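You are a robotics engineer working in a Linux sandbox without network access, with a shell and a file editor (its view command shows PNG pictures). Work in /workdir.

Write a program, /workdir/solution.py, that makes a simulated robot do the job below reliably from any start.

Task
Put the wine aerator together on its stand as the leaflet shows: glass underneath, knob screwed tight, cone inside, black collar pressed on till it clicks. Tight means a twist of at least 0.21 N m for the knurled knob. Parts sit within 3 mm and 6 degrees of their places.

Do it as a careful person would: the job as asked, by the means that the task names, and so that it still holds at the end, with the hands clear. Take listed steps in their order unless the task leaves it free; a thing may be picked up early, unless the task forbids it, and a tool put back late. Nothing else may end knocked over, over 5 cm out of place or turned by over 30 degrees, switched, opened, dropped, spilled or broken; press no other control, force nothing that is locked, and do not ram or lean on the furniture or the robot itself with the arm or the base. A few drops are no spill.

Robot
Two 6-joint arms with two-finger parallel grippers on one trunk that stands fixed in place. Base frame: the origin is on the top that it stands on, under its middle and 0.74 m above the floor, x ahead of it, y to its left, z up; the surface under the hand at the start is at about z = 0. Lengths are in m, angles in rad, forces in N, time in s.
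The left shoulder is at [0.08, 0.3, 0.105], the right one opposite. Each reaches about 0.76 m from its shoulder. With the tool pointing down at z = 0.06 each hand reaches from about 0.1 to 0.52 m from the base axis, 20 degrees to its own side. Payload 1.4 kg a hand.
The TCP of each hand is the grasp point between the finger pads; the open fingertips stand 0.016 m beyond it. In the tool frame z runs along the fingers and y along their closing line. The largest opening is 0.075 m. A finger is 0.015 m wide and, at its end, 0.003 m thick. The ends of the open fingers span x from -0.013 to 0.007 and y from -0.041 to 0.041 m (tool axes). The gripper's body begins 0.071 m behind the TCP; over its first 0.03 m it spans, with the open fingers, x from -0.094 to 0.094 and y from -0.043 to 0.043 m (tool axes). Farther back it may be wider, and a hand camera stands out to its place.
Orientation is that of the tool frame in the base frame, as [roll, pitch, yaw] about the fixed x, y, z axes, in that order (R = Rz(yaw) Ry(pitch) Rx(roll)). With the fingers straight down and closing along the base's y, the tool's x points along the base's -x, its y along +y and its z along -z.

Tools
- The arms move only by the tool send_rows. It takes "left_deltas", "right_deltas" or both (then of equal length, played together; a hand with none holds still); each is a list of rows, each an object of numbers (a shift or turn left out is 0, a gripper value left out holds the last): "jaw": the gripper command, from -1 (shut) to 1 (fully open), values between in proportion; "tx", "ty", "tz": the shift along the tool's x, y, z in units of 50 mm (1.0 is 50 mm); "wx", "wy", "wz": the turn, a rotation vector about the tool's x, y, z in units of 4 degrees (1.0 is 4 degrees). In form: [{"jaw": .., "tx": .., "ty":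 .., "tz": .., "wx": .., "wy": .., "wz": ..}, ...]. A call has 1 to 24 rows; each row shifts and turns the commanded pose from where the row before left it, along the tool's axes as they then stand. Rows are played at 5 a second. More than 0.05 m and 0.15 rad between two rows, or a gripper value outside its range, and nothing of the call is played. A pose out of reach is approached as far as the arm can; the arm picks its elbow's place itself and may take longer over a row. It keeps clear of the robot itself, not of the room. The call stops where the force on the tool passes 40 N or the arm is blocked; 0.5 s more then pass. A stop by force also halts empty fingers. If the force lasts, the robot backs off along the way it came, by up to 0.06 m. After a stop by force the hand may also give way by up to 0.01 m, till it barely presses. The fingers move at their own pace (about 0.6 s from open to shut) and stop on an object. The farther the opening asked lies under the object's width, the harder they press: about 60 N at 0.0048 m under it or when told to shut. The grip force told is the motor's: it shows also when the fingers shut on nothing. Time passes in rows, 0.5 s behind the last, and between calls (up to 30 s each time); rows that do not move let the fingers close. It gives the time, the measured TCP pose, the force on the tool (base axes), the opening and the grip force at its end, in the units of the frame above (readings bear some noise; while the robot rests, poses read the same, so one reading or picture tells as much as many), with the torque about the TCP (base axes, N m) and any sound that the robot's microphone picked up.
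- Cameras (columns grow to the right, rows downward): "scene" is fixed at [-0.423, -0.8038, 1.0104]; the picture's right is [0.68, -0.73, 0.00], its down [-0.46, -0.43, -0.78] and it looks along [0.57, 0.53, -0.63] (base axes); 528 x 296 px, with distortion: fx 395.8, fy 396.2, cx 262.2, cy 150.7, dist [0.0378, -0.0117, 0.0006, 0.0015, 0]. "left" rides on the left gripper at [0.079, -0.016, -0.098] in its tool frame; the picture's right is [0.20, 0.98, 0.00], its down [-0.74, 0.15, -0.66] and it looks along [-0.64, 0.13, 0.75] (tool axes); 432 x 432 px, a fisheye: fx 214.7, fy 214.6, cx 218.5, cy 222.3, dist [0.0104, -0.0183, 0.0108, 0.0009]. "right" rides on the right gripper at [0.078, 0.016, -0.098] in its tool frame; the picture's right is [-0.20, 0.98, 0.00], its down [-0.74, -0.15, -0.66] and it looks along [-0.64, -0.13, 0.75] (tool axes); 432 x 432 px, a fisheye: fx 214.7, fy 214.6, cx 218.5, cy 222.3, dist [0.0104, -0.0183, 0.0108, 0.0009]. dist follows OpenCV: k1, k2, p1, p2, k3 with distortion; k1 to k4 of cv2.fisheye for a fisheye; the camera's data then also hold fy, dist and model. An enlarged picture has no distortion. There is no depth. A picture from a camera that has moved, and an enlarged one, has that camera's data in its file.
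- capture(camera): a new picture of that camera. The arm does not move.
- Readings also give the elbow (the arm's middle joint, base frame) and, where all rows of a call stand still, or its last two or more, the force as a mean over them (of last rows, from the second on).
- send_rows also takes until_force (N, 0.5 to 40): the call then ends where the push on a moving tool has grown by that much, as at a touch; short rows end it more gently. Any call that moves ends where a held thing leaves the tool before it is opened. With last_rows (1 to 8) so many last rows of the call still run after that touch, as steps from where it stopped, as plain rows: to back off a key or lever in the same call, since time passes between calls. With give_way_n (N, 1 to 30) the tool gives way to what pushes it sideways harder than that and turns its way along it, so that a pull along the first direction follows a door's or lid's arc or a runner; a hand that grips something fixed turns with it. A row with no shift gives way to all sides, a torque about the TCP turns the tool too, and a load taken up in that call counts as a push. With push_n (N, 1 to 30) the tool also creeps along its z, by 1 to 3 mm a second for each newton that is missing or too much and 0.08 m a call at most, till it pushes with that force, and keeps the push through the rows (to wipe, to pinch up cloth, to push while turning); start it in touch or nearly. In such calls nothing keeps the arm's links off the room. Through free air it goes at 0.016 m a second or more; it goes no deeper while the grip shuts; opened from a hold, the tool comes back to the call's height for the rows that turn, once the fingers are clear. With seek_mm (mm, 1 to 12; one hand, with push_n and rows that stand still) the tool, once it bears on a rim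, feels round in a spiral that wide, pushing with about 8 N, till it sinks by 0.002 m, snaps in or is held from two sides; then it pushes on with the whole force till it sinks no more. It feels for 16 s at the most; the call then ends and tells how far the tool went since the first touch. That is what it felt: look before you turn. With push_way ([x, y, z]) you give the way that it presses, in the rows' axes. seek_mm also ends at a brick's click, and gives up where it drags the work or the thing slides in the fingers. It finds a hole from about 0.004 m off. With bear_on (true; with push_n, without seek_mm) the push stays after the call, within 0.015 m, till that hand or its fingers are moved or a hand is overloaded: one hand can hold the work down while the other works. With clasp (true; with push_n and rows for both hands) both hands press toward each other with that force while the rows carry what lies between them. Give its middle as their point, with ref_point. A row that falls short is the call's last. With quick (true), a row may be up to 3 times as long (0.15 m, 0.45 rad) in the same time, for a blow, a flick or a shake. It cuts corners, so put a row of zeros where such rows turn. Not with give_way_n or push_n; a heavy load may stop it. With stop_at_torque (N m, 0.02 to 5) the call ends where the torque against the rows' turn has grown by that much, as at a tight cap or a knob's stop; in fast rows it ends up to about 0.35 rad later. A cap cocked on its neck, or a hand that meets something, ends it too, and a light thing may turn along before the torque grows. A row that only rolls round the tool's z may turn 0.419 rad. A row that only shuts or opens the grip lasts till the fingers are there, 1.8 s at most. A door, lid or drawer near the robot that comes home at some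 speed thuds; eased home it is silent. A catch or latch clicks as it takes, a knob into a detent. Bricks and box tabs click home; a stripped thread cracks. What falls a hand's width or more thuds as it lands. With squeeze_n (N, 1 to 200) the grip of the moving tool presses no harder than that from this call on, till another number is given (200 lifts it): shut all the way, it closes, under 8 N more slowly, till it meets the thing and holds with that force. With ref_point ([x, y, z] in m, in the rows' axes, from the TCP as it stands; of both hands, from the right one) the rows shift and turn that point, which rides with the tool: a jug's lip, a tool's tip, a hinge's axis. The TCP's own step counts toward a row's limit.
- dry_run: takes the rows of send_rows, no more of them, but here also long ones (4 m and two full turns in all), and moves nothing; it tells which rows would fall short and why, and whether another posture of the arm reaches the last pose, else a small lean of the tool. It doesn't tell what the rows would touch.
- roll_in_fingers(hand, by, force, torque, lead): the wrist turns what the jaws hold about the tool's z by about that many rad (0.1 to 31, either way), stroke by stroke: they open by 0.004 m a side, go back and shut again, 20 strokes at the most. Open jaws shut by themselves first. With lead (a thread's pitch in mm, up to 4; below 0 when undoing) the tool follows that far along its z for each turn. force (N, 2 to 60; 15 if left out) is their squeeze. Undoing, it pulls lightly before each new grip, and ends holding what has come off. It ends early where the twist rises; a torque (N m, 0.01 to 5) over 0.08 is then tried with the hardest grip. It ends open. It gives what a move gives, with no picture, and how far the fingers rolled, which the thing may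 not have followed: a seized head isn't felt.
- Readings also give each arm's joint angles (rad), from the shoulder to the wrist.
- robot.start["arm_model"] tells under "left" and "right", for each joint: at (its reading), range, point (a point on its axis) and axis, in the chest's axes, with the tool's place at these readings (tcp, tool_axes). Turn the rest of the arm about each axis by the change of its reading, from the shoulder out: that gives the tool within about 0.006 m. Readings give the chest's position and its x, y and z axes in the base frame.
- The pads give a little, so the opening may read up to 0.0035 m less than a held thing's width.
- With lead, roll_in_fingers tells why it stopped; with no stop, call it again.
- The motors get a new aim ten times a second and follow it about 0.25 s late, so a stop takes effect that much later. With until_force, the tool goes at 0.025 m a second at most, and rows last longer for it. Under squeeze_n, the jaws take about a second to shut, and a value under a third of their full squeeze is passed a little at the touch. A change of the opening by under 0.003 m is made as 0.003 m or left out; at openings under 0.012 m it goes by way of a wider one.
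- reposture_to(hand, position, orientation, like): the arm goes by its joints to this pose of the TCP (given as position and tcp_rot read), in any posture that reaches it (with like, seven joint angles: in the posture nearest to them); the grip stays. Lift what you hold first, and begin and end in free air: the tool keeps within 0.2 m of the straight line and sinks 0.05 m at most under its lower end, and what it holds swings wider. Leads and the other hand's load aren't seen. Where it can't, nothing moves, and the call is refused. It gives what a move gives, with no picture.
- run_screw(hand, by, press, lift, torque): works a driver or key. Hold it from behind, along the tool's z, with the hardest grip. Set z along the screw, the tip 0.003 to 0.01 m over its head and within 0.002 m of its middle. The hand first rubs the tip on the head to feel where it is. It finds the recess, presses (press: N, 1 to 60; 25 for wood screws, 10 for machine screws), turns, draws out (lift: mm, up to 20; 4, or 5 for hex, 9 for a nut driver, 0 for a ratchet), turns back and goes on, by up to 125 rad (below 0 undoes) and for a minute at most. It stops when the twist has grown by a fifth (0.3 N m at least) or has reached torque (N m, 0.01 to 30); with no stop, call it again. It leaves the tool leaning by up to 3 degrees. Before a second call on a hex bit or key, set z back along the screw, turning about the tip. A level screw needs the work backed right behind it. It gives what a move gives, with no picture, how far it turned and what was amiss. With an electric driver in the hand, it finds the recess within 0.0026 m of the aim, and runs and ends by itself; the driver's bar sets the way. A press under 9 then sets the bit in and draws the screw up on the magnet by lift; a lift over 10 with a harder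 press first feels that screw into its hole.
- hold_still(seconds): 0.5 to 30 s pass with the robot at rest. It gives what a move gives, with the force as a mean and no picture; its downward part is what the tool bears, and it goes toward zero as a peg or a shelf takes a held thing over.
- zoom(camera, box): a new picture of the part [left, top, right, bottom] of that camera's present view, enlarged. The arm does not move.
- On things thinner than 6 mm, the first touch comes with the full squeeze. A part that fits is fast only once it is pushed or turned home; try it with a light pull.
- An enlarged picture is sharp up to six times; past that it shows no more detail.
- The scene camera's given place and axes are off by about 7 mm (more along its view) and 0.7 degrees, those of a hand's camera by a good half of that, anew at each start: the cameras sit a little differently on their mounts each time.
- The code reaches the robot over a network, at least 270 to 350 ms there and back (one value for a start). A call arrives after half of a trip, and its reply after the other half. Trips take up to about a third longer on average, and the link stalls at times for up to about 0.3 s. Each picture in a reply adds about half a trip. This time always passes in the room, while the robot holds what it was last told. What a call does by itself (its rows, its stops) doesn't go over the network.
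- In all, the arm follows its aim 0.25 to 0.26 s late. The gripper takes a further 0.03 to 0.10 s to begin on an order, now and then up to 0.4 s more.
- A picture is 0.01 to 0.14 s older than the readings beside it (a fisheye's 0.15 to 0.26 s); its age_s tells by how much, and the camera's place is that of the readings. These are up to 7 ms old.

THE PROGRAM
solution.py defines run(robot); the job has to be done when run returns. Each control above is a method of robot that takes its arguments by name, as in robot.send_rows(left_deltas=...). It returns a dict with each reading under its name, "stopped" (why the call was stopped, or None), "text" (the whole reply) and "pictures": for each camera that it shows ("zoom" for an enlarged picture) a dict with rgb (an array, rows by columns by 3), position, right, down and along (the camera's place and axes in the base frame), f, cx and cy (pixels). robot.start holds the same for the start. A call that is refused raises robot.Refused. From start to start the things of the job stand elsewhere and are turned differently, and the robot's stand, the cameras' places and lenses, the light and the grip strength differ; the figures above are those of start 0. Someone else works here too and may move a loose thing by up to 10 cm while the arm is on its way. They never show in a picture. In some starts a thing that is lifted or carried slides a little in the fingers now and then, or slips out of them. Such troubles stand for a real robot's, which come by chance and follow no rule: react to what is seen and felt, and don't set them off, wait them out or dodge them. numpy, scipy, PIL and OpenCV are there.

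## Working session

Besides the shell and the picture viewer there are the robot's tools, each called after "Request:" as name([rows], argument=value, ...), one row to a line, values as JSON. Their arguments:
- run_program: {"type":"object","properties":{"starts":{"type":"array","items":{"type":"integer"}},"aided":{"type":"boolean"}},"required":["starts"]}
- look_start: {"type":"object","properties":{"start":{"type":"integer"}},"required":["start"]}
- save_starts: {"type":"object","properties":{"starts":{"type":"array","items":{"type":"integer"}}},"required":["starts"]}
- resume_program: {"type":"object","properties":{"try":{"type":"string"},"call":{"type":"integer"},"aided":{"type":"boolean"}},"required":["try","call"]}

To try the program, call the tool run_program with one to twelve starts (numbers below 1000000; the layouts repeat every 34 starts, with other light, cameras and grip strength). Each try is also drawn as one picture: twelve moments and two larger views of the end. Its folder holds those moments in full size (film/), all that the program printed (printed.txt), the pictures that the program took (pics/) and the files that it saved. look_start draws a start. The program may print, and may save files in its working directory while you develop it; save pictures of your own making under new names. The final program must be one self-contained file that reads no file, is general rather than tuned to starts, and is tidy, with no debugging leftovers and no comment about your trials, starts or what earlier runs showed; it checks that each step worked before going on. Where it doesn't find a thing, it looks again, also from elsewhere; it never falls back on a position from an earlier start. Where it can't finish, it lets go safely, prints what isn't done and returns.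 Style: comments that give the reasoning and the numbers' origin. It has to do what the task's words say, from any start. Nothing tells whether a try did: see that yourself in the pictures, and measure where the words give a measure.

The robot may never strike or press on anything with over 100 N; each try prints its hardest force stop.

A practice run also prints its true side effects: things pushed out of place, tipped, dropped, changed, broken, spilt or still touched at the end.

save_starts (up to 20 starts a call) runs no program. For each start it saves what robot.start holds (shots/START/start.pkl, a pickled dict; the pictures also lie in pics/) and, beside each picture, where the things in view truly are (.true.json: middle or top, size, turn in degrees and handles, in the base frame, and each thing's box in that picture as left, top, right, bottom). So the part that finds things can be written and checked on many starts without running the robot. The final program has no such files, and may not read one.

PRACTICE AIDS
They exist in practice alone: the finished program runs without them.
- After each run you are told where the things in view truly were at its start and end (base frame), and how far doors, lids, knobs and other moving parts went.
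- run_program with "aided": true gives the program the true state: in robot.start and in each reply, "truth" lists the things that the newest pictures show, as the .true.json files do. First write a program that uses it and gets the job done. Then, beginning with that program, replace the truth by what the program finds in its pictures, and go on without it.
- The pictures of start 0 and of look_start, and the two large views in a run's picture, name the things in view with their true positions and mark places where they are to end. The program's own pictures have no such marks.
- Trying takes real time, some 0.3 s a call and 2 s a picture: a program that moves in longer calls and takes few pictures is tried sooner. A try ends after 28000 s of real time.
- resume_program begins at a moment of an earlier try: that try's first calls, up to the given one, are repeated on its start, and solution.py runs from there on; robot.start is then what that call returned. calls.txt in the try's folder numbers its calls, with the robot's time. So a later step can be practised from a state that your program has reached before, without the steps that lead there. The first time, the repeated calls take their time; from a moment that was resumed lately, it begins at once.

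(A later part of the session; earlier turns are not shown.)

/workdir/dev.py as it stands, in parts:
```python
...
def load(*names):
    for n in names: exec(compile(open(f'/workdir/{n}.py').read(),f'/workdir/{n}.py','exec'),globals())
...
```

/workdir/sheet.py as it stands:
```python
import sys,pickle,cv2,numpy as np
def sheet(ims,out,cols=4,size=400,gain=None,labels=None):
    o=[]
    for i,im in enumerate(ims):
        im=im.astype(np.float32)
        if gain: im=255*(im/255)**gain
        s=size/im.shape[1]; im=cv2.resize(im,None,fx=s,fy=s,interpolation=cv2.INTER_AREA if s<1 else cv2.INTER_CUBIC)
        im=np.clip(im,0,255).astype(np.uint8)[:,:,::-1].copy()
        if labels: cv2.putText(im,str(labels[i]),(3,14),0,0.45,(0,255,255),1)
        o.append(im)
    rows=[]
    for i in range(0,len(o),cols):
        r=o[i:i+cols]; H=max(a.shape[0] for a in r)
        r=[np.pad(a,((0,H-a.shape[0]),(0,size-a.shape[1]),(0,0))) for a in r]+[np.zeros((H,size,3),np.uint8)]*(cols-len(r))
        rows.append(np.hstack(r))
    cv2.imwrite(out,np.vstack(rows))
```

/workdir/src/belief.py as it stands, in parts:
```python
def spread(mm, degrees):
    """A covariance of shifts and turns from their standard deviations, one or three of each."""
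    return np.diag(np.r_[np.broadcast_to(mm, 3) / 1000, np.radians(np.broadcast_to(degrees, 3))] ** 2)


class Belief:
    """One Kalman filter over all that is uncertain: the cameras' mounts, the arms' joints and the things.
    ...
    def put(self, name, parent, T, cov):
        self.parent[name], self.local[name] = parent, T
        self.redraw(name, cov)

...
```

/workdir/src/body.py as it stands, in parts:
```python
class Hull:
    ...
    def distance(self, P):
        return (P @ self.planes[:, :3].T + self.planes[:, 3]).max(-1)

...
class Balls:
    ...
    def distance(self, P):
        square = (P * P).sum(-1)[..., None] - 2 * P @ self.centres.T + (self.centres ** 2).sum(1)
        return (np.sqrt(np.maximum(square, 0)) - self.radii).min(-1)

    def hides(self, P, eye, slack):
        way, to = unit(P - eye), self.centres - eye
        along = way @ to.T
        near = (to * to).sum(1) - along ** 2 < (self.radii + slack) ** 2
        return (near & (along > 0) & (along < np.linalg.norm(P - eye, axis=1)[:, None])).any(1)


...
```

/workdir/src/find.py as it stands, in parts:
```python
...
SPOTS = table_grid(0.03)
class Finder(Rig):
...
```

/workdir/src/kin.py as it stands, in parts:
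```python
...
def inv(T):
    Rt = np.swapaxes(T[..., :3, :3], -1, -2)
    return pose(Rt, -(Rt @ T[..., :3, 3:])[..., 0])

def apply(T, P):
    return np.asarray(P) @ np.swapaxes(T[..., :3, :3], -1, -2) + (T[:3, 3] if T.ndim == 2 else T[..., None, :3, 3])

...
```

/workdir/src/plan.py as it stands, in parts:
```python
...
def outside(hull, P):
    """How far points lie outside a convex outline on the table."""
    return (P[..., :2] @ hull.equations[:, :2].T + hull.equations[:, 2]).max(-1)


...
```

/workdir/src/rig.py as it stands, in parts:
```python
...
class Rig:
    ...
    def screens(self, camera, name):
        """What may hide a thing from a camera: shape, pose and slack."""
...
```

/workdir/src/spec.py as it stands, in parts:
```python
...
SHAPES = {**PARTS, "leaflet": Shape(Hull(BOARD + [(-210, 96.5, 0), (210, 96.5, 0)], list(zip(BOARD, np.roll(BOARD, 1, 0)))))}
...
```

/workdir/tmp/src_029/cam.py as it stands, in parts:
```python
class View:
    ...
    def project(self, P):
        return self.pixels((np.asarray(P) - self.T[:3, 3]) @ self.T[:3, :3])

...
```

Request:
run_program(starts=[46,47,48,49,50,51,52,53,56,59,60,65], aided=true)

```text
start 46: the program ran to its end; ended at 105 s after 121 calls; force stops 0; side effects: none; picture: runs/038_start46/film.png
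truly, at the start (base frame, m): slate base middle [0.327, 0.168, 0.03], turned 1.0 degrees; drip dish middle [0.412, 0.641, 0.009], turned 94.0 degrees; small tasting glass middle [0.265, 0.01, 0.037], turned 166.0 degrees; square column middle [0.254, 0.511, 0.01], turned 90.0 degrees; wooden arm middle [0.358, 0.409, 0.008], turned -35.0 degrees; aerator body middle [0.257, 0.274, 0.043], turned -74.0 degrees; spreader cone middle [0.153, -0.106, 0.023], turned -106.0 degrees; sediment sieve middle [0.16, 0.271, 0.012], turned 121.0 degrees; knurled knob middle [0.082, 0.468, 0.011], turned 160.0 degrees; pouring collar middle [0.227, 0.371, 0.022], turned 107.0 degrees; wine aerator leaflet middle [0.626, 0.602, 0.133], turned -100.0 degrees
truly, at the end (base frame, m): slate base middle [0.327, 0.168, 0.03], turned 1.0 degrees; drip dish middle [0.412, 0.641, 0.009], turned 94.0 degrees; small tasting glass middle [0.265, 0.01, 0.037], turned 166.0 degrees; square column middle [0.254, 0.511, 0.01], turned 90.0 degrees; wooden arm middle [0.358, 0.409, 0.008], turned -35.0 degrees; aerator body middle [0.257, 0.274, 0.043], turned -74.0 degrees; spreader cone middle [0.153, -0.106, 0.023], turned -106.0 degrees; sediment sieve middle [0.16, 0.271, 0.012], turned 121.0 degrees; knurled knob middle [0.082, 0.468, 0.011], turned 160.0 degrees; pouring collar middle [0.227, 0.371, 0.022], turned 107.0 degrees
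      fit37@109 right dish q=0.16 m=0.0 n=40 move [ 0.2  0.2 -0.4 -0.1  0.  -0. ] vs truth [ 2. -1. -2.]
121   95s cpu  13 4 right 390 95.0

start 47: the program ran to its end; ended at 90 s after 119 calls; force stops 0; side effects: none; picture: runs/038_start47/film.png
truly, at the start (base frame, m): slate base middle [0.331, 0.032, 0.03], turned -40.0 degrees; drip dish middle [0.029, 0.157, 0.009], turned 104.0 degrees; small tasting glass middle [0.46, -0.213, 0.037], turned -37.0 degrees; square column middle [0.231, 0.246, 0.01], turned 91.0 degrees; wooden arm middle [0.352, 0.31, 0.008], turned 60.0 degrees; aerator body middle [0.365, -0.165, 0.043], turned 52.0 degrees; spreader cone middle [0.253, -0.286, 0.023], turned -70.0 degrees; sediment sieve middle [0.214, -0.133, 0.012], turned 96.0 degrees; knurled knob middle [0.152, 0.039, 0.011], turned -129.0 degrees; pouring collar middle [0.442, -0.34, 0.022], turned 36.0 degrees; wine aerator leaflet middle [0.555, 0.239, 0.133], turned -89.0 degrees
truly, at the end (base frame, m): slate base middle [0.331, 0.032, 0.03], turned -40.0 degrees; drip dish middle [0.029, 0.157, 0.009], turned 104.0 degrees; small tasting glass middle [0.46, -0.213, 0.037], turned -37.0 degrees; square column middle [0.231, 0.246, 0.01], turned 91.0 degrees; wooden arm middle [0.352, 0.31, 0.008], turned 60.0 degrees; aerator body middle [0.365, -0.165, 0.043], turned 52.0 degrees; spreader cone middle [0.253, -0.286, 0.023], turned -70.0 degrees; sediment sieve middle [0.214, -0.133, 0.012], turned 96.0 degrees; knurled knob middle [0.152, 0.039, 0.011], turned -129.0 degrees; pouring collar middle [0.442, -0.34, 0.022], turned 36.0 degrees
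      fit38@110 left column q=0.04 m=0.0 n=65 move [ 0.  -0.   0.1 -0.  -0.  -0. ] vs truth [-11.   2.  -1.]
119   84s cpu  14 4 left 387 167.0

start 48: the program ran to its end; ended at 106 s after 126 calls; force stops 0; side effects: none; picture: runs/038_start48/film.png
truly, at the start (base frame, m): slate base middle [0.324, -0.088, 0.03], turned -173.0 degrees; drip dish middle [0.43, 0.216, 0.009], turned -43.0 degrees; small tasting glass middle [0.236, -0.294, 0.037], turned -103.0 degrees; square column middle [0.185, 0.012, 0.01], turned 99.0 degrees; wooden arm middle [0.358, 0.084, 0.008], turned -61.0 degrees; aerator body middle [0.351, -0.38, 0.043], turned -6.0 degrees; spreader cone middle [0.39, -0.252, 0.023], turned 62.0 degrees; sediment sieve middle [0.13, -0.13, 0.012], turned 56.0 degrees; knurled knob middle [0.35, 0.277, 0.011], turned -70.0 degrees; pouring collar middle [0.212, -0.465, 0.022], turned -46.0 degrees; wine aerator leaflet middle [0.623, 0.102, 0.133], turned -88.0 degrees
truly, at the end (base frame, m): slate base middle [0.324, -0.088, 0.03], turned -173.0 degrees; drip dish middle [0.43, 0.216, 0.009], turned -43.0 degrees; small tasting glass middle [0.236, -0.294, 0.037], turned -103.0 degrees; square column middle [0.185, 0.012, 0.01], turned 99.0 degrees; wooden arm middle [0.358, 0.084, 0.008], turned -61.0 degrees; aerator body middle [0.351, -0.38, 0.043], turned -6.0 degrees; spreader cone middle [0.39, -0.252, 0.023], turned 62.0 degrees; sediment sieve middle [0.13, -0.13, 0.012], turned 56.0 degrees; knurled knob middle [0.35, 0.277, 0.011], turned -70.0 degrees; pouring collar middle [0.212, -0.465, 0.022], turned -46.0 degrees; wine aerator leaflet middle [0.623, 0.102, 0.133], turned -88.0 degrees
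      fit36@113 left dish q=0.14 m=0.2 n=94 move [-0.3  0.  -0.4 -0.   0.1  0. ] vs truth [-6. -1. -3.]
126   98s cpu  13 4 left 355 127.0

start 49: the program ran to its end; ended at 104 s after 117 calls; force stops 0; side effects: none; picture: runs/038_start49/film.png
truly, at the start (base frame, m): slate base middle [0.295, -0.1, 0.03], turned -90.0 degrees; drip dish middle [0.393, 0.132, 0.009], turned 59.0 degrees; small tasting glass middle [0.408, -0.134, 0.037], turned 35.0 degrees; square column middle [0.27, 0.174, 0.01], turned 106.0 degrees; wooden arm middle [0.128, 0.099, 0.008], turned -9.0 degrees; aerator body middle [0.201, -0.311, 0.043], turned 40.0 degrees; spreader cone middle [0.376, -0.235, 0.023], turned -72.0 degrees; sediment sieve middle [0.522, -0.1, 0.012], turned -74.0 degrees; knurled knob middle [0.19, 0.013, 0.011], turned -87.0 degrees; pouring collar middle [0.151, -0.141, 0.022], turned 146.0 degrees; wine aerator leaflet middle [0.577, 0.189, 0.133], turned -84.0 degrees
truly, at the end (base frame, m): slate base middle [0.295, -0.1, 0.03], turned -90.0 degrees; drip dish middle [0.393, 0.132, 0.009], turned 59.0 degrees; small tasting glass middle [0.408, -0.134, 0.037], turned 35.0 degrees; square column middle [0.27, 0.174, 0.01], turned 106.0 degrees; wooden arm middle [0.128, 0.099, 0.008], turned -9.0 degrees; aerator body middle [0.201, -0.311, 0.043], turned 40.0 degrees; spreader cone middle [0.376, -0.235, 0.023], turned -72.0 degrees; sediment sieve middle [0.522, -0.1, 0.012], turned -74.0 degrees; knurled knob middle [0.19, 0.013, 0.011], turned -87.0 degrees; pouring collar middle [0.151, -0.141, 0.022], turned 146.0 degrees
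      fit32@108 right dish q=0.18 m=0.1 n=86 move [ 0.2 -0.1 -0.4 -0.   0.  -0. ] vs truth [ 2. -1. -2.]
117   96s cpu  13 4 right 306 156.0

start 50: the program ran to its end; ended at 109 s after 124 calls; force stops 0; side effects: none; picture: runs/038_start50/film.png
truly, at the start (base frame, m): slate base middle [0.308, 0.02, 0.03], turned -1.0 degrees; drip dish middle [0.44, 0.39, 0.009], turned 154.0 degrees; small tasting glass middle [0.485, -0.124, 0.037], turned -158.0 degrees; square column middle [0.293, 0.345, 0.01], turned 53.0 degrees; wooden arm middle [0.124, 0.147, 0.008], turned 60.0 degrees; aerator body middle [0.355, -0.18, 0.043], turned -144.0 degrees; spreader cone middle [0.157, 0.002, 0.023], turned -128.0 degrees; sediment sieve middle [0.282, -0.294, 0.012], turned 180.0 degrees; knurled knob middle [0.34, 0.222, 0.011], turned 120.0 degrees; pouring collar middle [0.471, 0.064, 0.022], turned -24.0 degrees; wine aerator leaflet middle [0.637, 0.321, 0.133], turned -86.0 degrees
truly, at the end (base frame, m): slate base middle [0.308, 0.02, 0.03], turned -1.0 degrees; drip dish middle [0.44, 0.39, 0.009], turned 154.0 degrees; small tasting glass middle [0.485, -0.124, 0.037], turned -158.0 degrees; square column middle [0.293, 0.345, 0.01], turned 53.0 degrees; wooden arm middle [0.124, 0.147, 0.008], turned 60.0 degrees; aerator body middle [0.355, -0.18, 0.043], turned -144.0 degrees; spreader cone middle [0.157, 0.002, 0.023], turned -128.0 degrees; sediment sieve middle [0.282, -0.294, 0.012], turned 180.0 degrees; knurled knob middle [0.34, 0.222, 0.011], turned 120.0 degrees; pouring collar middle [0.471, 0.064, 0.022], turned -24.0 degrees
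      fit36@114 left body q=0.27 m=0.1 n=57 move [-0.5 -0.3 -0.5  0.   0.1 -0.1] vs truth [ 0. -6. -3.]
124  101s cpu  13 4 left 230 121.0

start 51: the program ran to its end; ended at 82 s after 110 calls; force stops 0; side effects: none; picture: runs/038_start51/film.png
truly, at the start (base frame, m): slate base middle [0.193, -0.09, 0.03], turned -4.0 degrees; drip dish middle [0.412, -0.135, 0.009], turned 59.0 degrees; small tasting glass middle [0.442, 0.037, 0.037], turned 156.0 degrees; square column middle [0.325, 0.06, 0.01], turned 55.0 degrees; wooden arm middle [0.105, 0.137, 0.008], turned -125.0 degrees; aerator body middle [0.423, -0.461, 0.043], turned 70.0 degrees; spreader cone middle [0.132, -0.484, 0.023], turned 179.0 degrees; sediment sieve middle [0.272, -0.281, 0.012], turned -156.0 degrees; knurled knob middle [0.351, 0.196, 0.011], turned 96.0 degrees; pouring collar middle [0.438, -0.265, 0.022], turned 72.0 degrees; wine aerator leaflet middle [0.625, 0.182, 0.133], turned -80.0 degrees
truly, at the end (base frame, m): slate base middle [0.193, -0.09, 0.03], turned -4.0 degrees; drip dish middle [0.412, -0.135, 0.009], turned 59.0 degrees; small tasting glass middle [0.442, 0.037, 0.037], turned 156.0 degrees; square column middle [0.325, 0.06, 0.01], turned 55.0 degrees; wooden arm middle [0.105, 0.137, 0.008], turned -125.0 degrees; aerator body middle [0.423, -0.461, 0.043], turned 70.0 degrees; spreader cone middle [0.132, -0.484, 0.023], turned 179.0 degrees; sediment sieve middle [0.272, -0.281, 0.012], turned -156.0 degrees; knurled knob middle [0.351, 0.196, 0.011], turned 96.0 degrees; pouring collar middle [0.438, -0.265, 0.022], turned 72.0 degrees; wine aerator leaflet middle [0.625, 0.182, 0.133], turned -80.0 degrees
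      fit35@101 right dish q=0.14 m=0.0 n=93 move [-0.2 -0.  -0.  -0.   0.  -0. ] vs truth [-0.  2. -2.]
110   77s cpu  13 4 right 426 157.0

start 52: the program ran to its end; ended at 101 s after 115 calls; force stops 0; side effects: none; picture: runs/038_start52/film.png
truly, at the start (base frame, m): slate base middle [0.475, -0.467, 0.03], turned 89.0 degrees; drip dish middle [0.182, -0.421, 0.009], turned 75.0 degrees; small tasting glass middle [0.342, 0.047, 0.037], turned 65.0 degrees; square column middle [0.333, -0.483, 0.01], turned -87.0 degrees; wooden arm middle [0.163, -0.551, 0.008], turned -21.0 degrees; aerator body middle [0.446, -0.214, 0.043], turned -24.0 degrees; spreader cone middle [0.247, 0.053, 0.023], turned 120.0 degrees; sediment sieve middle [0.218, -0.064, 0.012], turned 16.0 degrees; knurled knob middle [0.35, -0.256, 0.011], turned 101.0 degrees; pouring collar middle [0.156, -0.229, 0.022], turned 152.0 degrees; wine aerator leaflet middle [-0.07, -0.593, 0.133], turned 94.0 degrees
truly, at the end (base frame, m): slate base middle [0.475, -0.467, 0.03], turned 89.0 degrees; drip dish middle [0.182, -0.421, 0.009], turned 75.0 degrees; small tasting glass middle [0.342, 0.047, 0.037], turned 65.0 degrees; square column middle [0.333, -0.483, 0.01], turned -87.0 degrees; wooden arm middle [0.163, -0.551, 0.008], turned -21.0 degrees; aerator body middle [0.446, -0.214, 0.043], turned -24.0 degrees; spreader cone middle [0.247, 0.053, 0.023], turned 120.0 degrees; sediment sieve middle [0.218, -0.064, 0.012], turned 16.0 degrees; knurled knob middle [0.35, -0.256, 0.011], turned 101.0 degrees; pouring collar middle [0.156, -0.229, 0.022], turned 152.0 degrees
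      fit37@106 left dish q=0.09 m=0.0 n=52 move [ 0.  -0.3  0.2  0.   0.   0. ] vs truth [-8. -1.  0.]
115   94s cpu  12 4 left 352 111.0

start 53: the program ran to its end; ended at 102 s after 116 calls; force stops 0; side effects: none; picture: runs/038_start53/film.png
truly, at the start (base frame, m): slate base middle [0.288, -0.212, 0.03], turned -81.0 degrees; drip dish middle [0.409, -0.071, 0.009], turned -85.0 degrees; small tasting glass middle [0.302, -0.454, 0.037], turned 111.0 degrees; square column middle [0.275, 0.02, 0.01], turned 104.0 degrees; wooden arm middle [0.108, -0.136, 0.008], turned -49.0 degrees; aerator body middle [0.213, -0.368, 0.043], turned 114.0 degrees; spreader cone middle [0.135, -0.52, 0.023], turned -65.0 degrees; sediment sieve middle [0.485, -0.189, 0.012], turned 97.0 degrees; knurled knob middle [0.313, 0.213, 0.011], turned -22.0 degrees; pouring collar middle [0.49, -0.401, 0.022], turned -94.0 degrees; wine aerator leaflet middle [0.595, 0.136, 0.133], turned -101.0 degrees
truly, at the end (base frame, m): slate base middle [0.288, -0.212, 0.03], turned -81.0 degrees; drip dish middle [0.409, -0.071, 0.009], turned -85.0 degrees; small tasting glass middle [0.302, -0.454, 0.037], turned 111.0 degrees; square column middle [0.275, 0.02, 0.01], turned 104.0 degrees; wooden arm middle [0.108, -0.136, 0.008], turned -49.0 degrees; aerator body middle [0.213, -0.368, 0.043], turned 114.0 degrees; spreader cone middle [0.135, -0.52, 0.023], turned -65.0 degrees; sediment sieve middle [0.485, -0.189, 0.012], turned 97.0 degrees; knurled knob middle [0.313, 0.213, 0.011], turned -22.0 degrees; pouring collar middle [0.49, -0.401, 0.022], turned -94.0 degrees
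      fit34@107 left dish q=0.13 m=0.1 n=78 move [-0.4  0.4 -0.1 -0.   0.   0. ] vs truth [-0. -3. -2.]
116   94s cpu  13 4 left 347 169.0

start 56: the program ran to its end; ended at 100 s after 115 calls; force stops 0; side effects: none; picture: runs/038_start56/film.png
truly, at the start (base frame, m): slate base middle [0.221, 0.003, 0.03], turned 132.0 degrees; drip dish middle [0.381, 0.152, 0.009], turned -132.0 degrees; small tasting glass middle [0.279, -0.202, 0.037], turned -96.0 degrees; square column middle [0.272, 0.279, 0.01], turned 109.0 degrees; wooden arm middle [0.53, -0.021, 0.008], turned -29.0 degrees; aerator body middle [0.395, -0.165, 0.043], turned 85.0 degrees; spreader cone middle [0.399, 0.022, 0.023], turned -16.0 degrees; sediment sieve middle [0.495, -0.148, 0.012], turned 48.0 degrees; knurled knob middle [0.19, 0.148, 0.011], turned -101.0 degrees; pouring collar middle [0.275, -0.291, 0.022], turned -119.0 degrees; wine aerator leaflet middle [0.603, 0.285, 0.133], turned -100.0 degrees
truly, at the end (base frame, m): slate base middle [0.221, 0.003, 0.03], turned 132.0 degrees; drip dish middle [0.381, 0.152, 0.009], turned -132.0 degrees; small tasting glass middle [0.279, -0.202, 0.037], turned -96.0 degrees; square column middle [0.272, 0.279, 0.01], turned 109.0 degrees; wooden arm middle [0.53, -0.021, 0.008], turned -29.0 degrees; aerator body middle [0.395, -0.165, 0.043], turned 85.0 degrees; spreader cone middle [0.399, 0.022, 0.023], turned -16.0 degrees; sediment sieve middle [0.495, -0.148, 0.012], turned 48.0 degrees; knurled knob middle [0.19, 0.148, 0.011], turned -101.0 degrees; pouring collar middle [0.275, -0.291, 0.022], turned -119.0 degrees
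      fit43@102 left dish q=0.10 m=0.1 n=95 move [-0.3 -0.  -0.3 -0.   0.   0. ] vs truth [ 0. -4. -2.]
115   90s cpu  14 4 left 382 150.0

start 59: the program ran to its end; ended at 88 s after 113 calls; force stops 0; side effects: none; picture: runs/038_start59/film.png
truly, at the start (base frame, m): slate base middle [0.347, 0.026, 0.03], turned -88.0 degrees; drip dish middle [0.3, 0.428, 0.009], turned 164.0 degrees; small tasting glass middle [0.418, 0.307, 0.037], turned -82.0 degrees; square column middle [0.484, 0.171, 0.01], turned 63.0 degrees; wooden arm middle [0.55, 0.39, 0.008], turned 46.0 degrees; aerator body middle [0.006, -0.137, 0.043], turned -164.0 degrees; spreader cone middle [0.206, 0.14, 0.023], turned -61.0 degrees; sediment sieve middle [0.188, -0.138, 0.012], turned -62.0 degrees; knurled knob middle [0.488, -0.045, 0.011], turned 20.0 degrees; pouring collar middle [0.299, 0.273, 0.022], turned 92.0 degrees; wine aerator leaflet middle [0.802, 0.192, 0.133], turned -138.0 degrees
truly, at the end (base frame, m): slate base middle [0.347, 0.026, 0.03], turned -88.0 degrees; drip dish middle [0.3, 0.428, 0.009], turned 164.0 degrees; small tasting glass middle [0.418, 0.307, 0.037], turned -82.0 degrees; square column middle [0.484, 0.171, 0.01], turned 63.0 degrees; wooden arm middle [0.55, 0.39, 0.008], turned 46.0 degrees; aerator body middle [0.006, -0.137, 0.043], turned -164.0 degrees; spreader cone middle [0.206, 0.14, 0.023], turned -61.0 degrees; sediment sieve middle [0.188, -0.138, 0.012], turned -62.0 degrees; knurled knob middle [0.488, -0.045, 0.011], turned 20.0 degrees; pouring collar middle [0.299, 0.273, 0.022], turned 92.0 degrees
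      fit37@104 right dish q=0.25 m=0.1 n=49 move [ 0.2  0.6  0.8  0.1  0.  -0. ] vs truth [-2.  4. -1.]
113   82s cpu  13 4 right 291 94.0

start 60: the program ran to its end; ended at 100 s after 113 calls; force stops 0; side effects: none; picture: runs/038_start60/film.png
truly, at the start (base frame, m): slate base middle [0.319, -0.078, 0.03], turned 103.0 degrees; drip dish middle [0.378, 0.264, 0.009], turned -62.0 degrees; small tasting glass middle [0.565, -0.279, 0.037], turned -36.0 degrees; square column middle [0.269, 0.157, 0.01], turned 98.0 degrees; wooden arm middle [0.076, 0.13, 0.008], turned 15.0 degrees; aerator body middle [0.165, -0.14, 0.043], turned -32.0 degrees; spreader cone middle [0.278, -0.526, 0.023], turned 77.0 degrees; sediment sieve middle [0.361, -0.413, 0.012], turned -160.0 degrees; knurled knob middle [0.42, 0.1, 0.011], turned 61.0 degrees; pouring collar middle [0.416, -0.247, 0.022], turned 149.0 degrees; wine aerator leaflet middle [0.559, 0.257, 0.133], turned -90.0 degrees
truly, at the end (base frame, m): slate base middle [0.319, -0.078, 0.03], turned 103.0 degrees; drip dish middle [0.378, 0.264, 0.009], turned -62.0 degrees; small tasting glass middle [0.565, -0.279, 0.037], turned -36.0 degrees; square column middle [0.269, 0.157, 0.01], turned 98.0 degrees; wooden arm middle [0.076, 0.13, 0.008], turned 15.0 degrees; aerator body middle [0.165, -0.14, 0.043], turned -32.0 degrees; spreader cone middle [0.278, -0.526, 0.023], turned 77.0 degrees; sediment sieve middle [0.361, -0.413, 0.012], turned -160.0 degrees; knurled knob middle [0.42, 0.1, 0.011], turned 61.0 degrees; pouring collar middle [0.416, -0.247, 0.022], turned 149.0 degrees
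      fit33@106 right collar q=0.08 m=1.6 n=106 move [-2.3 -3.  -2.1 -0.2  0.3 -0.1] vs truth [-9. -2. -0.]
113   94s cpu  13 4 right 336 145.0

start 65: the program ran to its end; ended at 110 s after 117 calls; force stops 0; side effects: none; picture: runs/038_start65/film.png
truly, at the start (base frame, m): slate base middle [0.173, -0.007, 0.03], turned 171.0 degrees; drip dish middle [0.338, 0.227, 0.009], turned -31.0 degrees; small tasting glass middle [0.253, -0.337, 0.037], turned 9.0 degrees; square column middle [0.197, 0.164, 0.01], turned 87.0 degrees; wooden arm middle [0.428, -0.12, 0.008], turned -177.0 degrees; aerator body middle [0.199, -0.16, 0.043], turned 169.0 degrees; spreader cone middle [0.324, -0.063, 0.023], turned 173.0 degrees; sediment sieve middle [0.303, -0.248, 0.012], turned 82.0 degrees; knurled knob middle [0.002, 0.114, 0.011], turned -151.0 degrees; pouring collar middle [0.362, 0.059, 0.022], turned -8.0 degrees; wine aerator leaflet middle [0.571, 0.274, 0.133], turned -90.0 degrees
truly, at the end (base frame, m): slate base middle [0.173, -0.007, 0.03], turned 171.0 degrees; drip dish middle [0.338, 0.227, 0.009], turned -31.0 degrees; small tasting glass middle [0.253, -0.337, 0.037], turned 9.0 degrees; square column middle [0.197, 0.164, 0.01], turned 87.0 degrees; wooden arm middle [0.428, -0.12, 0.008], turned -177.0 degrees; aerator body middle [0.199, -0.16, 0.043], turned 169.0 degrees; spreader cone middle [0.324, -0.063, 0.023], turned 173.0 degrees; sediment sieve middle [0.303, -0.248, 0.012], turned 82.0 degrees; knurled knob middle [0.002, 0.114, 0.011], turned -151.0 degrees; pouring collar middle [0.362, 0.059, 0.022], turned -8.0 degrees; wine aerator leaflet middle [0.571, 0.274, 0.133], turned -90.0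 degrees
      fit39@108 right dish q=0.12 m=0.1 n=70 move [ 0.1 -0.2 -0.5 -0.1 -0.  -0. ] vs truth [-10.   5.  -0.]
117  101s cpu  14 4 right 291 130.0
```

```bash
cd /workdir && export OMP_NUM_THREADS=1 OPENBLAS_NUM_THREADS=1; cat > pd.py <<'E'
"""offline access to collected panoramas"""
from dev import *
import glob,re
def panos(run): return sorted(glob.glob(f'runs/{run}/pano_*.pkl'),key=lambda p:int(p.split('pano_')[1].split('_')[0]))
def load_pano(p):
    d=pickle.load(open(p,'rb')); v=View.__new__(View); v.__dict__.update(d['view']); v.rgb=cv2.imread(p[:-3]+'png')[:,:,::-1].copy()
    j=Finder.__new__(Finder); j.belief=b=Belief(); b.__dict__.update(d['belief']); j.opening=d['opening']; j.grip={}; j.lost={}
    things=d['things']
    if not things:
        e=pickle.load(open([q for q in panos(p.split('/')[1]) if 'scene' in q and pickle.load(open(q,'rb'))['things']][0],'rb'))
        things={n:v.T@inv(e['view']['T'])@T for n,T in e['things'].items()}
    return v,j,things,d['truth']
RUNS=[f'038_start{s}' for s in (46,47,48,49,50,51,52,53,56,59,60,65)]; OLD=[f'030_start{s}' for s in range(12)]
E
cat > t23.py <<'E'
from pd import *
rng=np.random.default_rng(0); IN={}
for n,s in SHAPES.items():
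    P=rng.uniform(s.low,s.high,(4000,3)); IN[n]=P[s.distance(P)<0][:150]
out={n:[] for n in [*SHAPES,'table']}
def feat(rgb):
    a=np.log(rgb+6.); return np.stack([a[...,1],a[...,0]-a[...,1],a[...,2]-a[...,1]],-1)
for run in RUNS+OLD:
    for p in panos(run):
        if 'lost' in p or (run in OLD and 'scene' not in p): continue
        v,j,things,_=load_pano(p); b=j.belief
        for n,T in things.items(): b.put(n,None,T,spread(0,0))
        F=feat(cv2.GaussianBlur(v.rgb,(0,0),1))
        def sample(P,name):
            u=v.project(P); ok=(u>2).all(1)&(u<v.size-3).all(1)&(apply(inv(v.T),P)[:,2]>.05)
            for o,To,sl in j.screens(v.camera,name):
                if ok.any(): ok[ok]=~o.hides(apply(inv(To),P[ok]),apply(inv(To),v.T[:3,3]),.004)
            return F[u[ok,1].astype(int),u[ok,0].astype(int)],ok.mean()
        hull=ConvexHull(np.array([T[:2,3] for T in things.values()])); S=SPOTS[outside(hull,SPOTS)<0]
        t,_=sample(S,None)
        if len(t)<15: continue
        t0=np.median(t,0); out['table'].append(np.percentile(t-t0,[10,50,90],axis=0).T.ravel())
        for n,T in things.items():
            f,part=sample(apply(T,IN[n]),n)
            if part>(.5 if n=='leaflet' else .9): out[n].append(np.percentile(f-t0,[15,50,85],axis=0).T.ravel())
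for n,o in out.items():
    o=np.array(o); print('%-8s'%n,len(o),' | '.join('%s med %s  lo %.2f hi %.2f'%(c,np.percentile(o[:,3*k+1],[2,15,50,85,98]).round(2),np.median(o[:,3*k]),np.median(o[:,3*k+2])) for k,c in enumerate('LRB')))
E
timeout 400 python t23.py; python - <<'E'
import glob,cv2
from pd import *
ims=[];lab=[]
for r in ('038_start56','038_start59','038_start50'):
    for p in panos(r):
        if 'scene_0' in p or ('scene' not in p and p[-5]!='0'): ims.append(cv2.imread(p[:-3]+'png')[:,:,::-1]); lab.append(p[10:-4])
sheet(ims,'tmp/a.png',5,390,labels=lab)
E
```

```text
base     62 L med [-1.09 -0.98 -0.86 -0.78 -0.67]  lo -1.09 hi -0.73 | R med [-0.09 -0.08 -0.07 -0.05 -0.04]  lo -0.09 hi 0.15 | B med [0.13 0.16 0.19 0.2  0.21]  lo -0.46 hi 0.21
dish     75 L med [-0.53 -0.35 -0.23 -0.08  0.2 ]  lo -0.46 hi -0.09 | R med [-0.08 -0.06 -0.05 -0.03  0.01]  lo -0.07 hi -0.01 | B med [-0.02  0.05  0.1   0.15  0.2 ]  lo 0.03 hi 0.16
glass    69 L med [-0.31 -0.23 -0.15 -0.09 -0.06]  lo -0.32 hi -0.08 | R med [-0.   -0.    0.01  0.01  0.02]  lo -0.00 hi 0.01 | B med [-0.03 -0.02 -0.01  0.    0.01]  lo -0.02 hi 0.00
column   55 L med [-0.42 -0.2  -0.05  0.15  0.27]  lo -0.22 hi 0.05 | R med [-0.07 -0.06 -0.05 -0.04 -0.01]  lo -0.06 hi -0.03 | B med [0.01 0.08 0.12 0.15 0.19]  lo 0.06 hi 0.14
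arm      58 L med [-1.08 -0.9  -0.68 -0.47 -0.33]  lo -1.03 hi -0.51 | R med [0.13 0.19 0.24 0.27 0.28]  lo 0.20 hi 0.27 | B med [-0.25 -0.2  -0.13 -0.05  0.03]  lo -0.21 hi -0.07
knob     75 L med [-0.61 -0.47 -0.36 -0.17 -0.02]  lo -0.45 hi -0.27 | R med [0.08 0.18 0.2  0.21 0.23]  lo 0.18 hi 0.21 | B med [-0.93 -0.86 -0.78 -0.7  -0.3 ]  lo -0.85 hi -0.67
body     59 L med [-1.8  -1.54 -1.35 -1.12 -0.98]  lo -2.39 hi -1.06 | R med [0.56 0.68 0.8  0.91 0.98]  lo 0.61 hi 1.08 | B med [-0.    0.12  0.24  0.31  0.34]  lo 0.14 hi 0.39
cone     54 L med [-0.47  0.07  0.24  0.37  0.41]  lo 0.02 hi 0.40 | R med [-0.06 -0.06 -0.05 -0.04  0.01]  lo -0.06 hi -0.03 | B med [-0.03  0.08  0.11  0.12  0.13]  lo 0.07 hi 0.13
collar   62 L med [-1.86 -1.5  -1.27 -1.17 -1.07]  lo -1.91 hi -0.95 | R med [-0.03 -0.02 -0.01  0.    0.04]  lo -0.05 hi 0.02 | B med [-0.07  0.03  0.05  0.07  0.09]  lo -0.00 hi 0.14
sieve    64 L med [-0.75 -0.46 -0.35 -0.29 -0.18]  lo -0.58 hi -0.27 | R med [-0.06 -0.06 -0.05 -0.02 -0.01]  lo -0.08 hi -0.02 | B med [0.03 0.04 0.1  0.12 0.15]  lo 0.03 hi 0.18
leaflet  64 L med [0.11 0.25 0.35 0.41 0.49]  lo -0.17 hi 0.44 | R med [-0.06 -0.06 -0.05 -0.05 -0.05]  lo -0.06 hi -0.04 | B med [0.12 0.13 0.14 0.14 0.15]  lo 0.12 hi 0.15
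table    133 L med [-0.  0.  0.  0.  0.]  lo -0.16 hi 0.10 | R med [0. 0. 0. 0. 0.]  lo -0.01 hi 0.01 | B med [0. 0. 0. 0. 0.]  lo -0.02 hi 0.02
```

View /workdir/tmp/a.png

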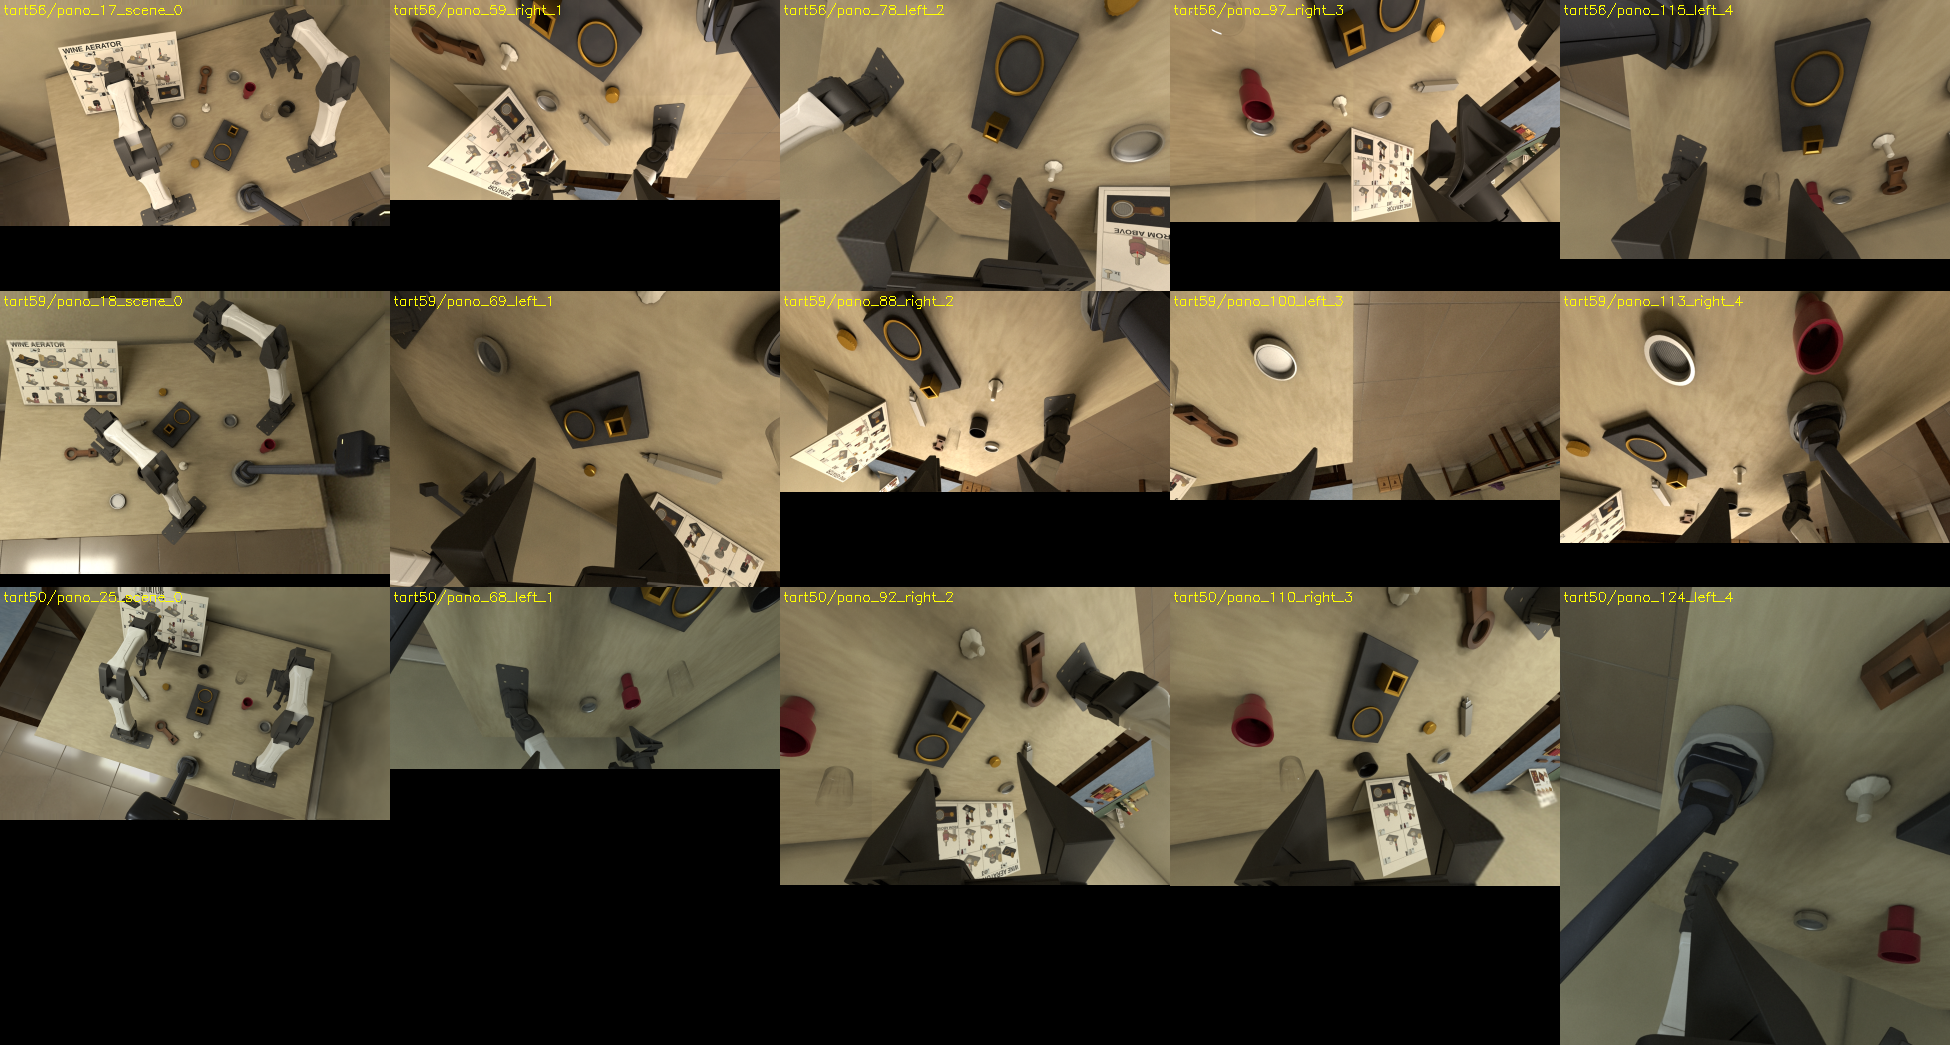

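```bash
cd /workdir && wc -l src/*.py exp/*.py *.py
```

```text
   103 src/belief.py
    94 src/body.py
    43 src/cam.py
   102 src/find.py
   169 src/fit.py
   386 src/job.py
   123 src/kin.py
    21 src/parts.py
   343 src/plan.py
   221 src/rig.py
   118 src/shape.py
    76 src/spec.py
    49 exp/common.py
    21 exp/e1.py
    26 exp/e10.py
    25 exp/e11.py
     7 exp/e12.py
    23 exp/e13.py
    15 exp/e14.py
    27 exp/e15.py
    24 exp/e2.py
    16 exp/e3.py
    18 exp/e4.py
    18 exp/e5.py
    27 exp/e6.py
    32 exp/e7.py
    19 exp/e8.py
    15 exp/e9.py
   121 exp/harness.py
     9 exp/util.py
    30 dev.py
    66 dims.py
     2 ed.py
    56 fing.py
    24 fv.py
    19 lay.py
    38 mock.py
    13 pd.py
     9 rel.py
    16 sheet.py
  1956 solution.py
    13 st.py
    12 survey.py
     9 t.py
    12 t10.py
    18 t11.py
    14 t12.py
    17 t13.py
     7 t14.py
    12 t15.py
     5 t16.py
    10 t17.py
    35 t18.py
    24 t19.py
    11 t2.py
     6 t20.py
    14 t21.py
     3 t22.py
    27 t23.py
     8 t3.py
    10 t4.py
    31 t5.py
    15 t6.py
     8 t7.py
    16 t8.py
    53 t9.py
  4910 total
```

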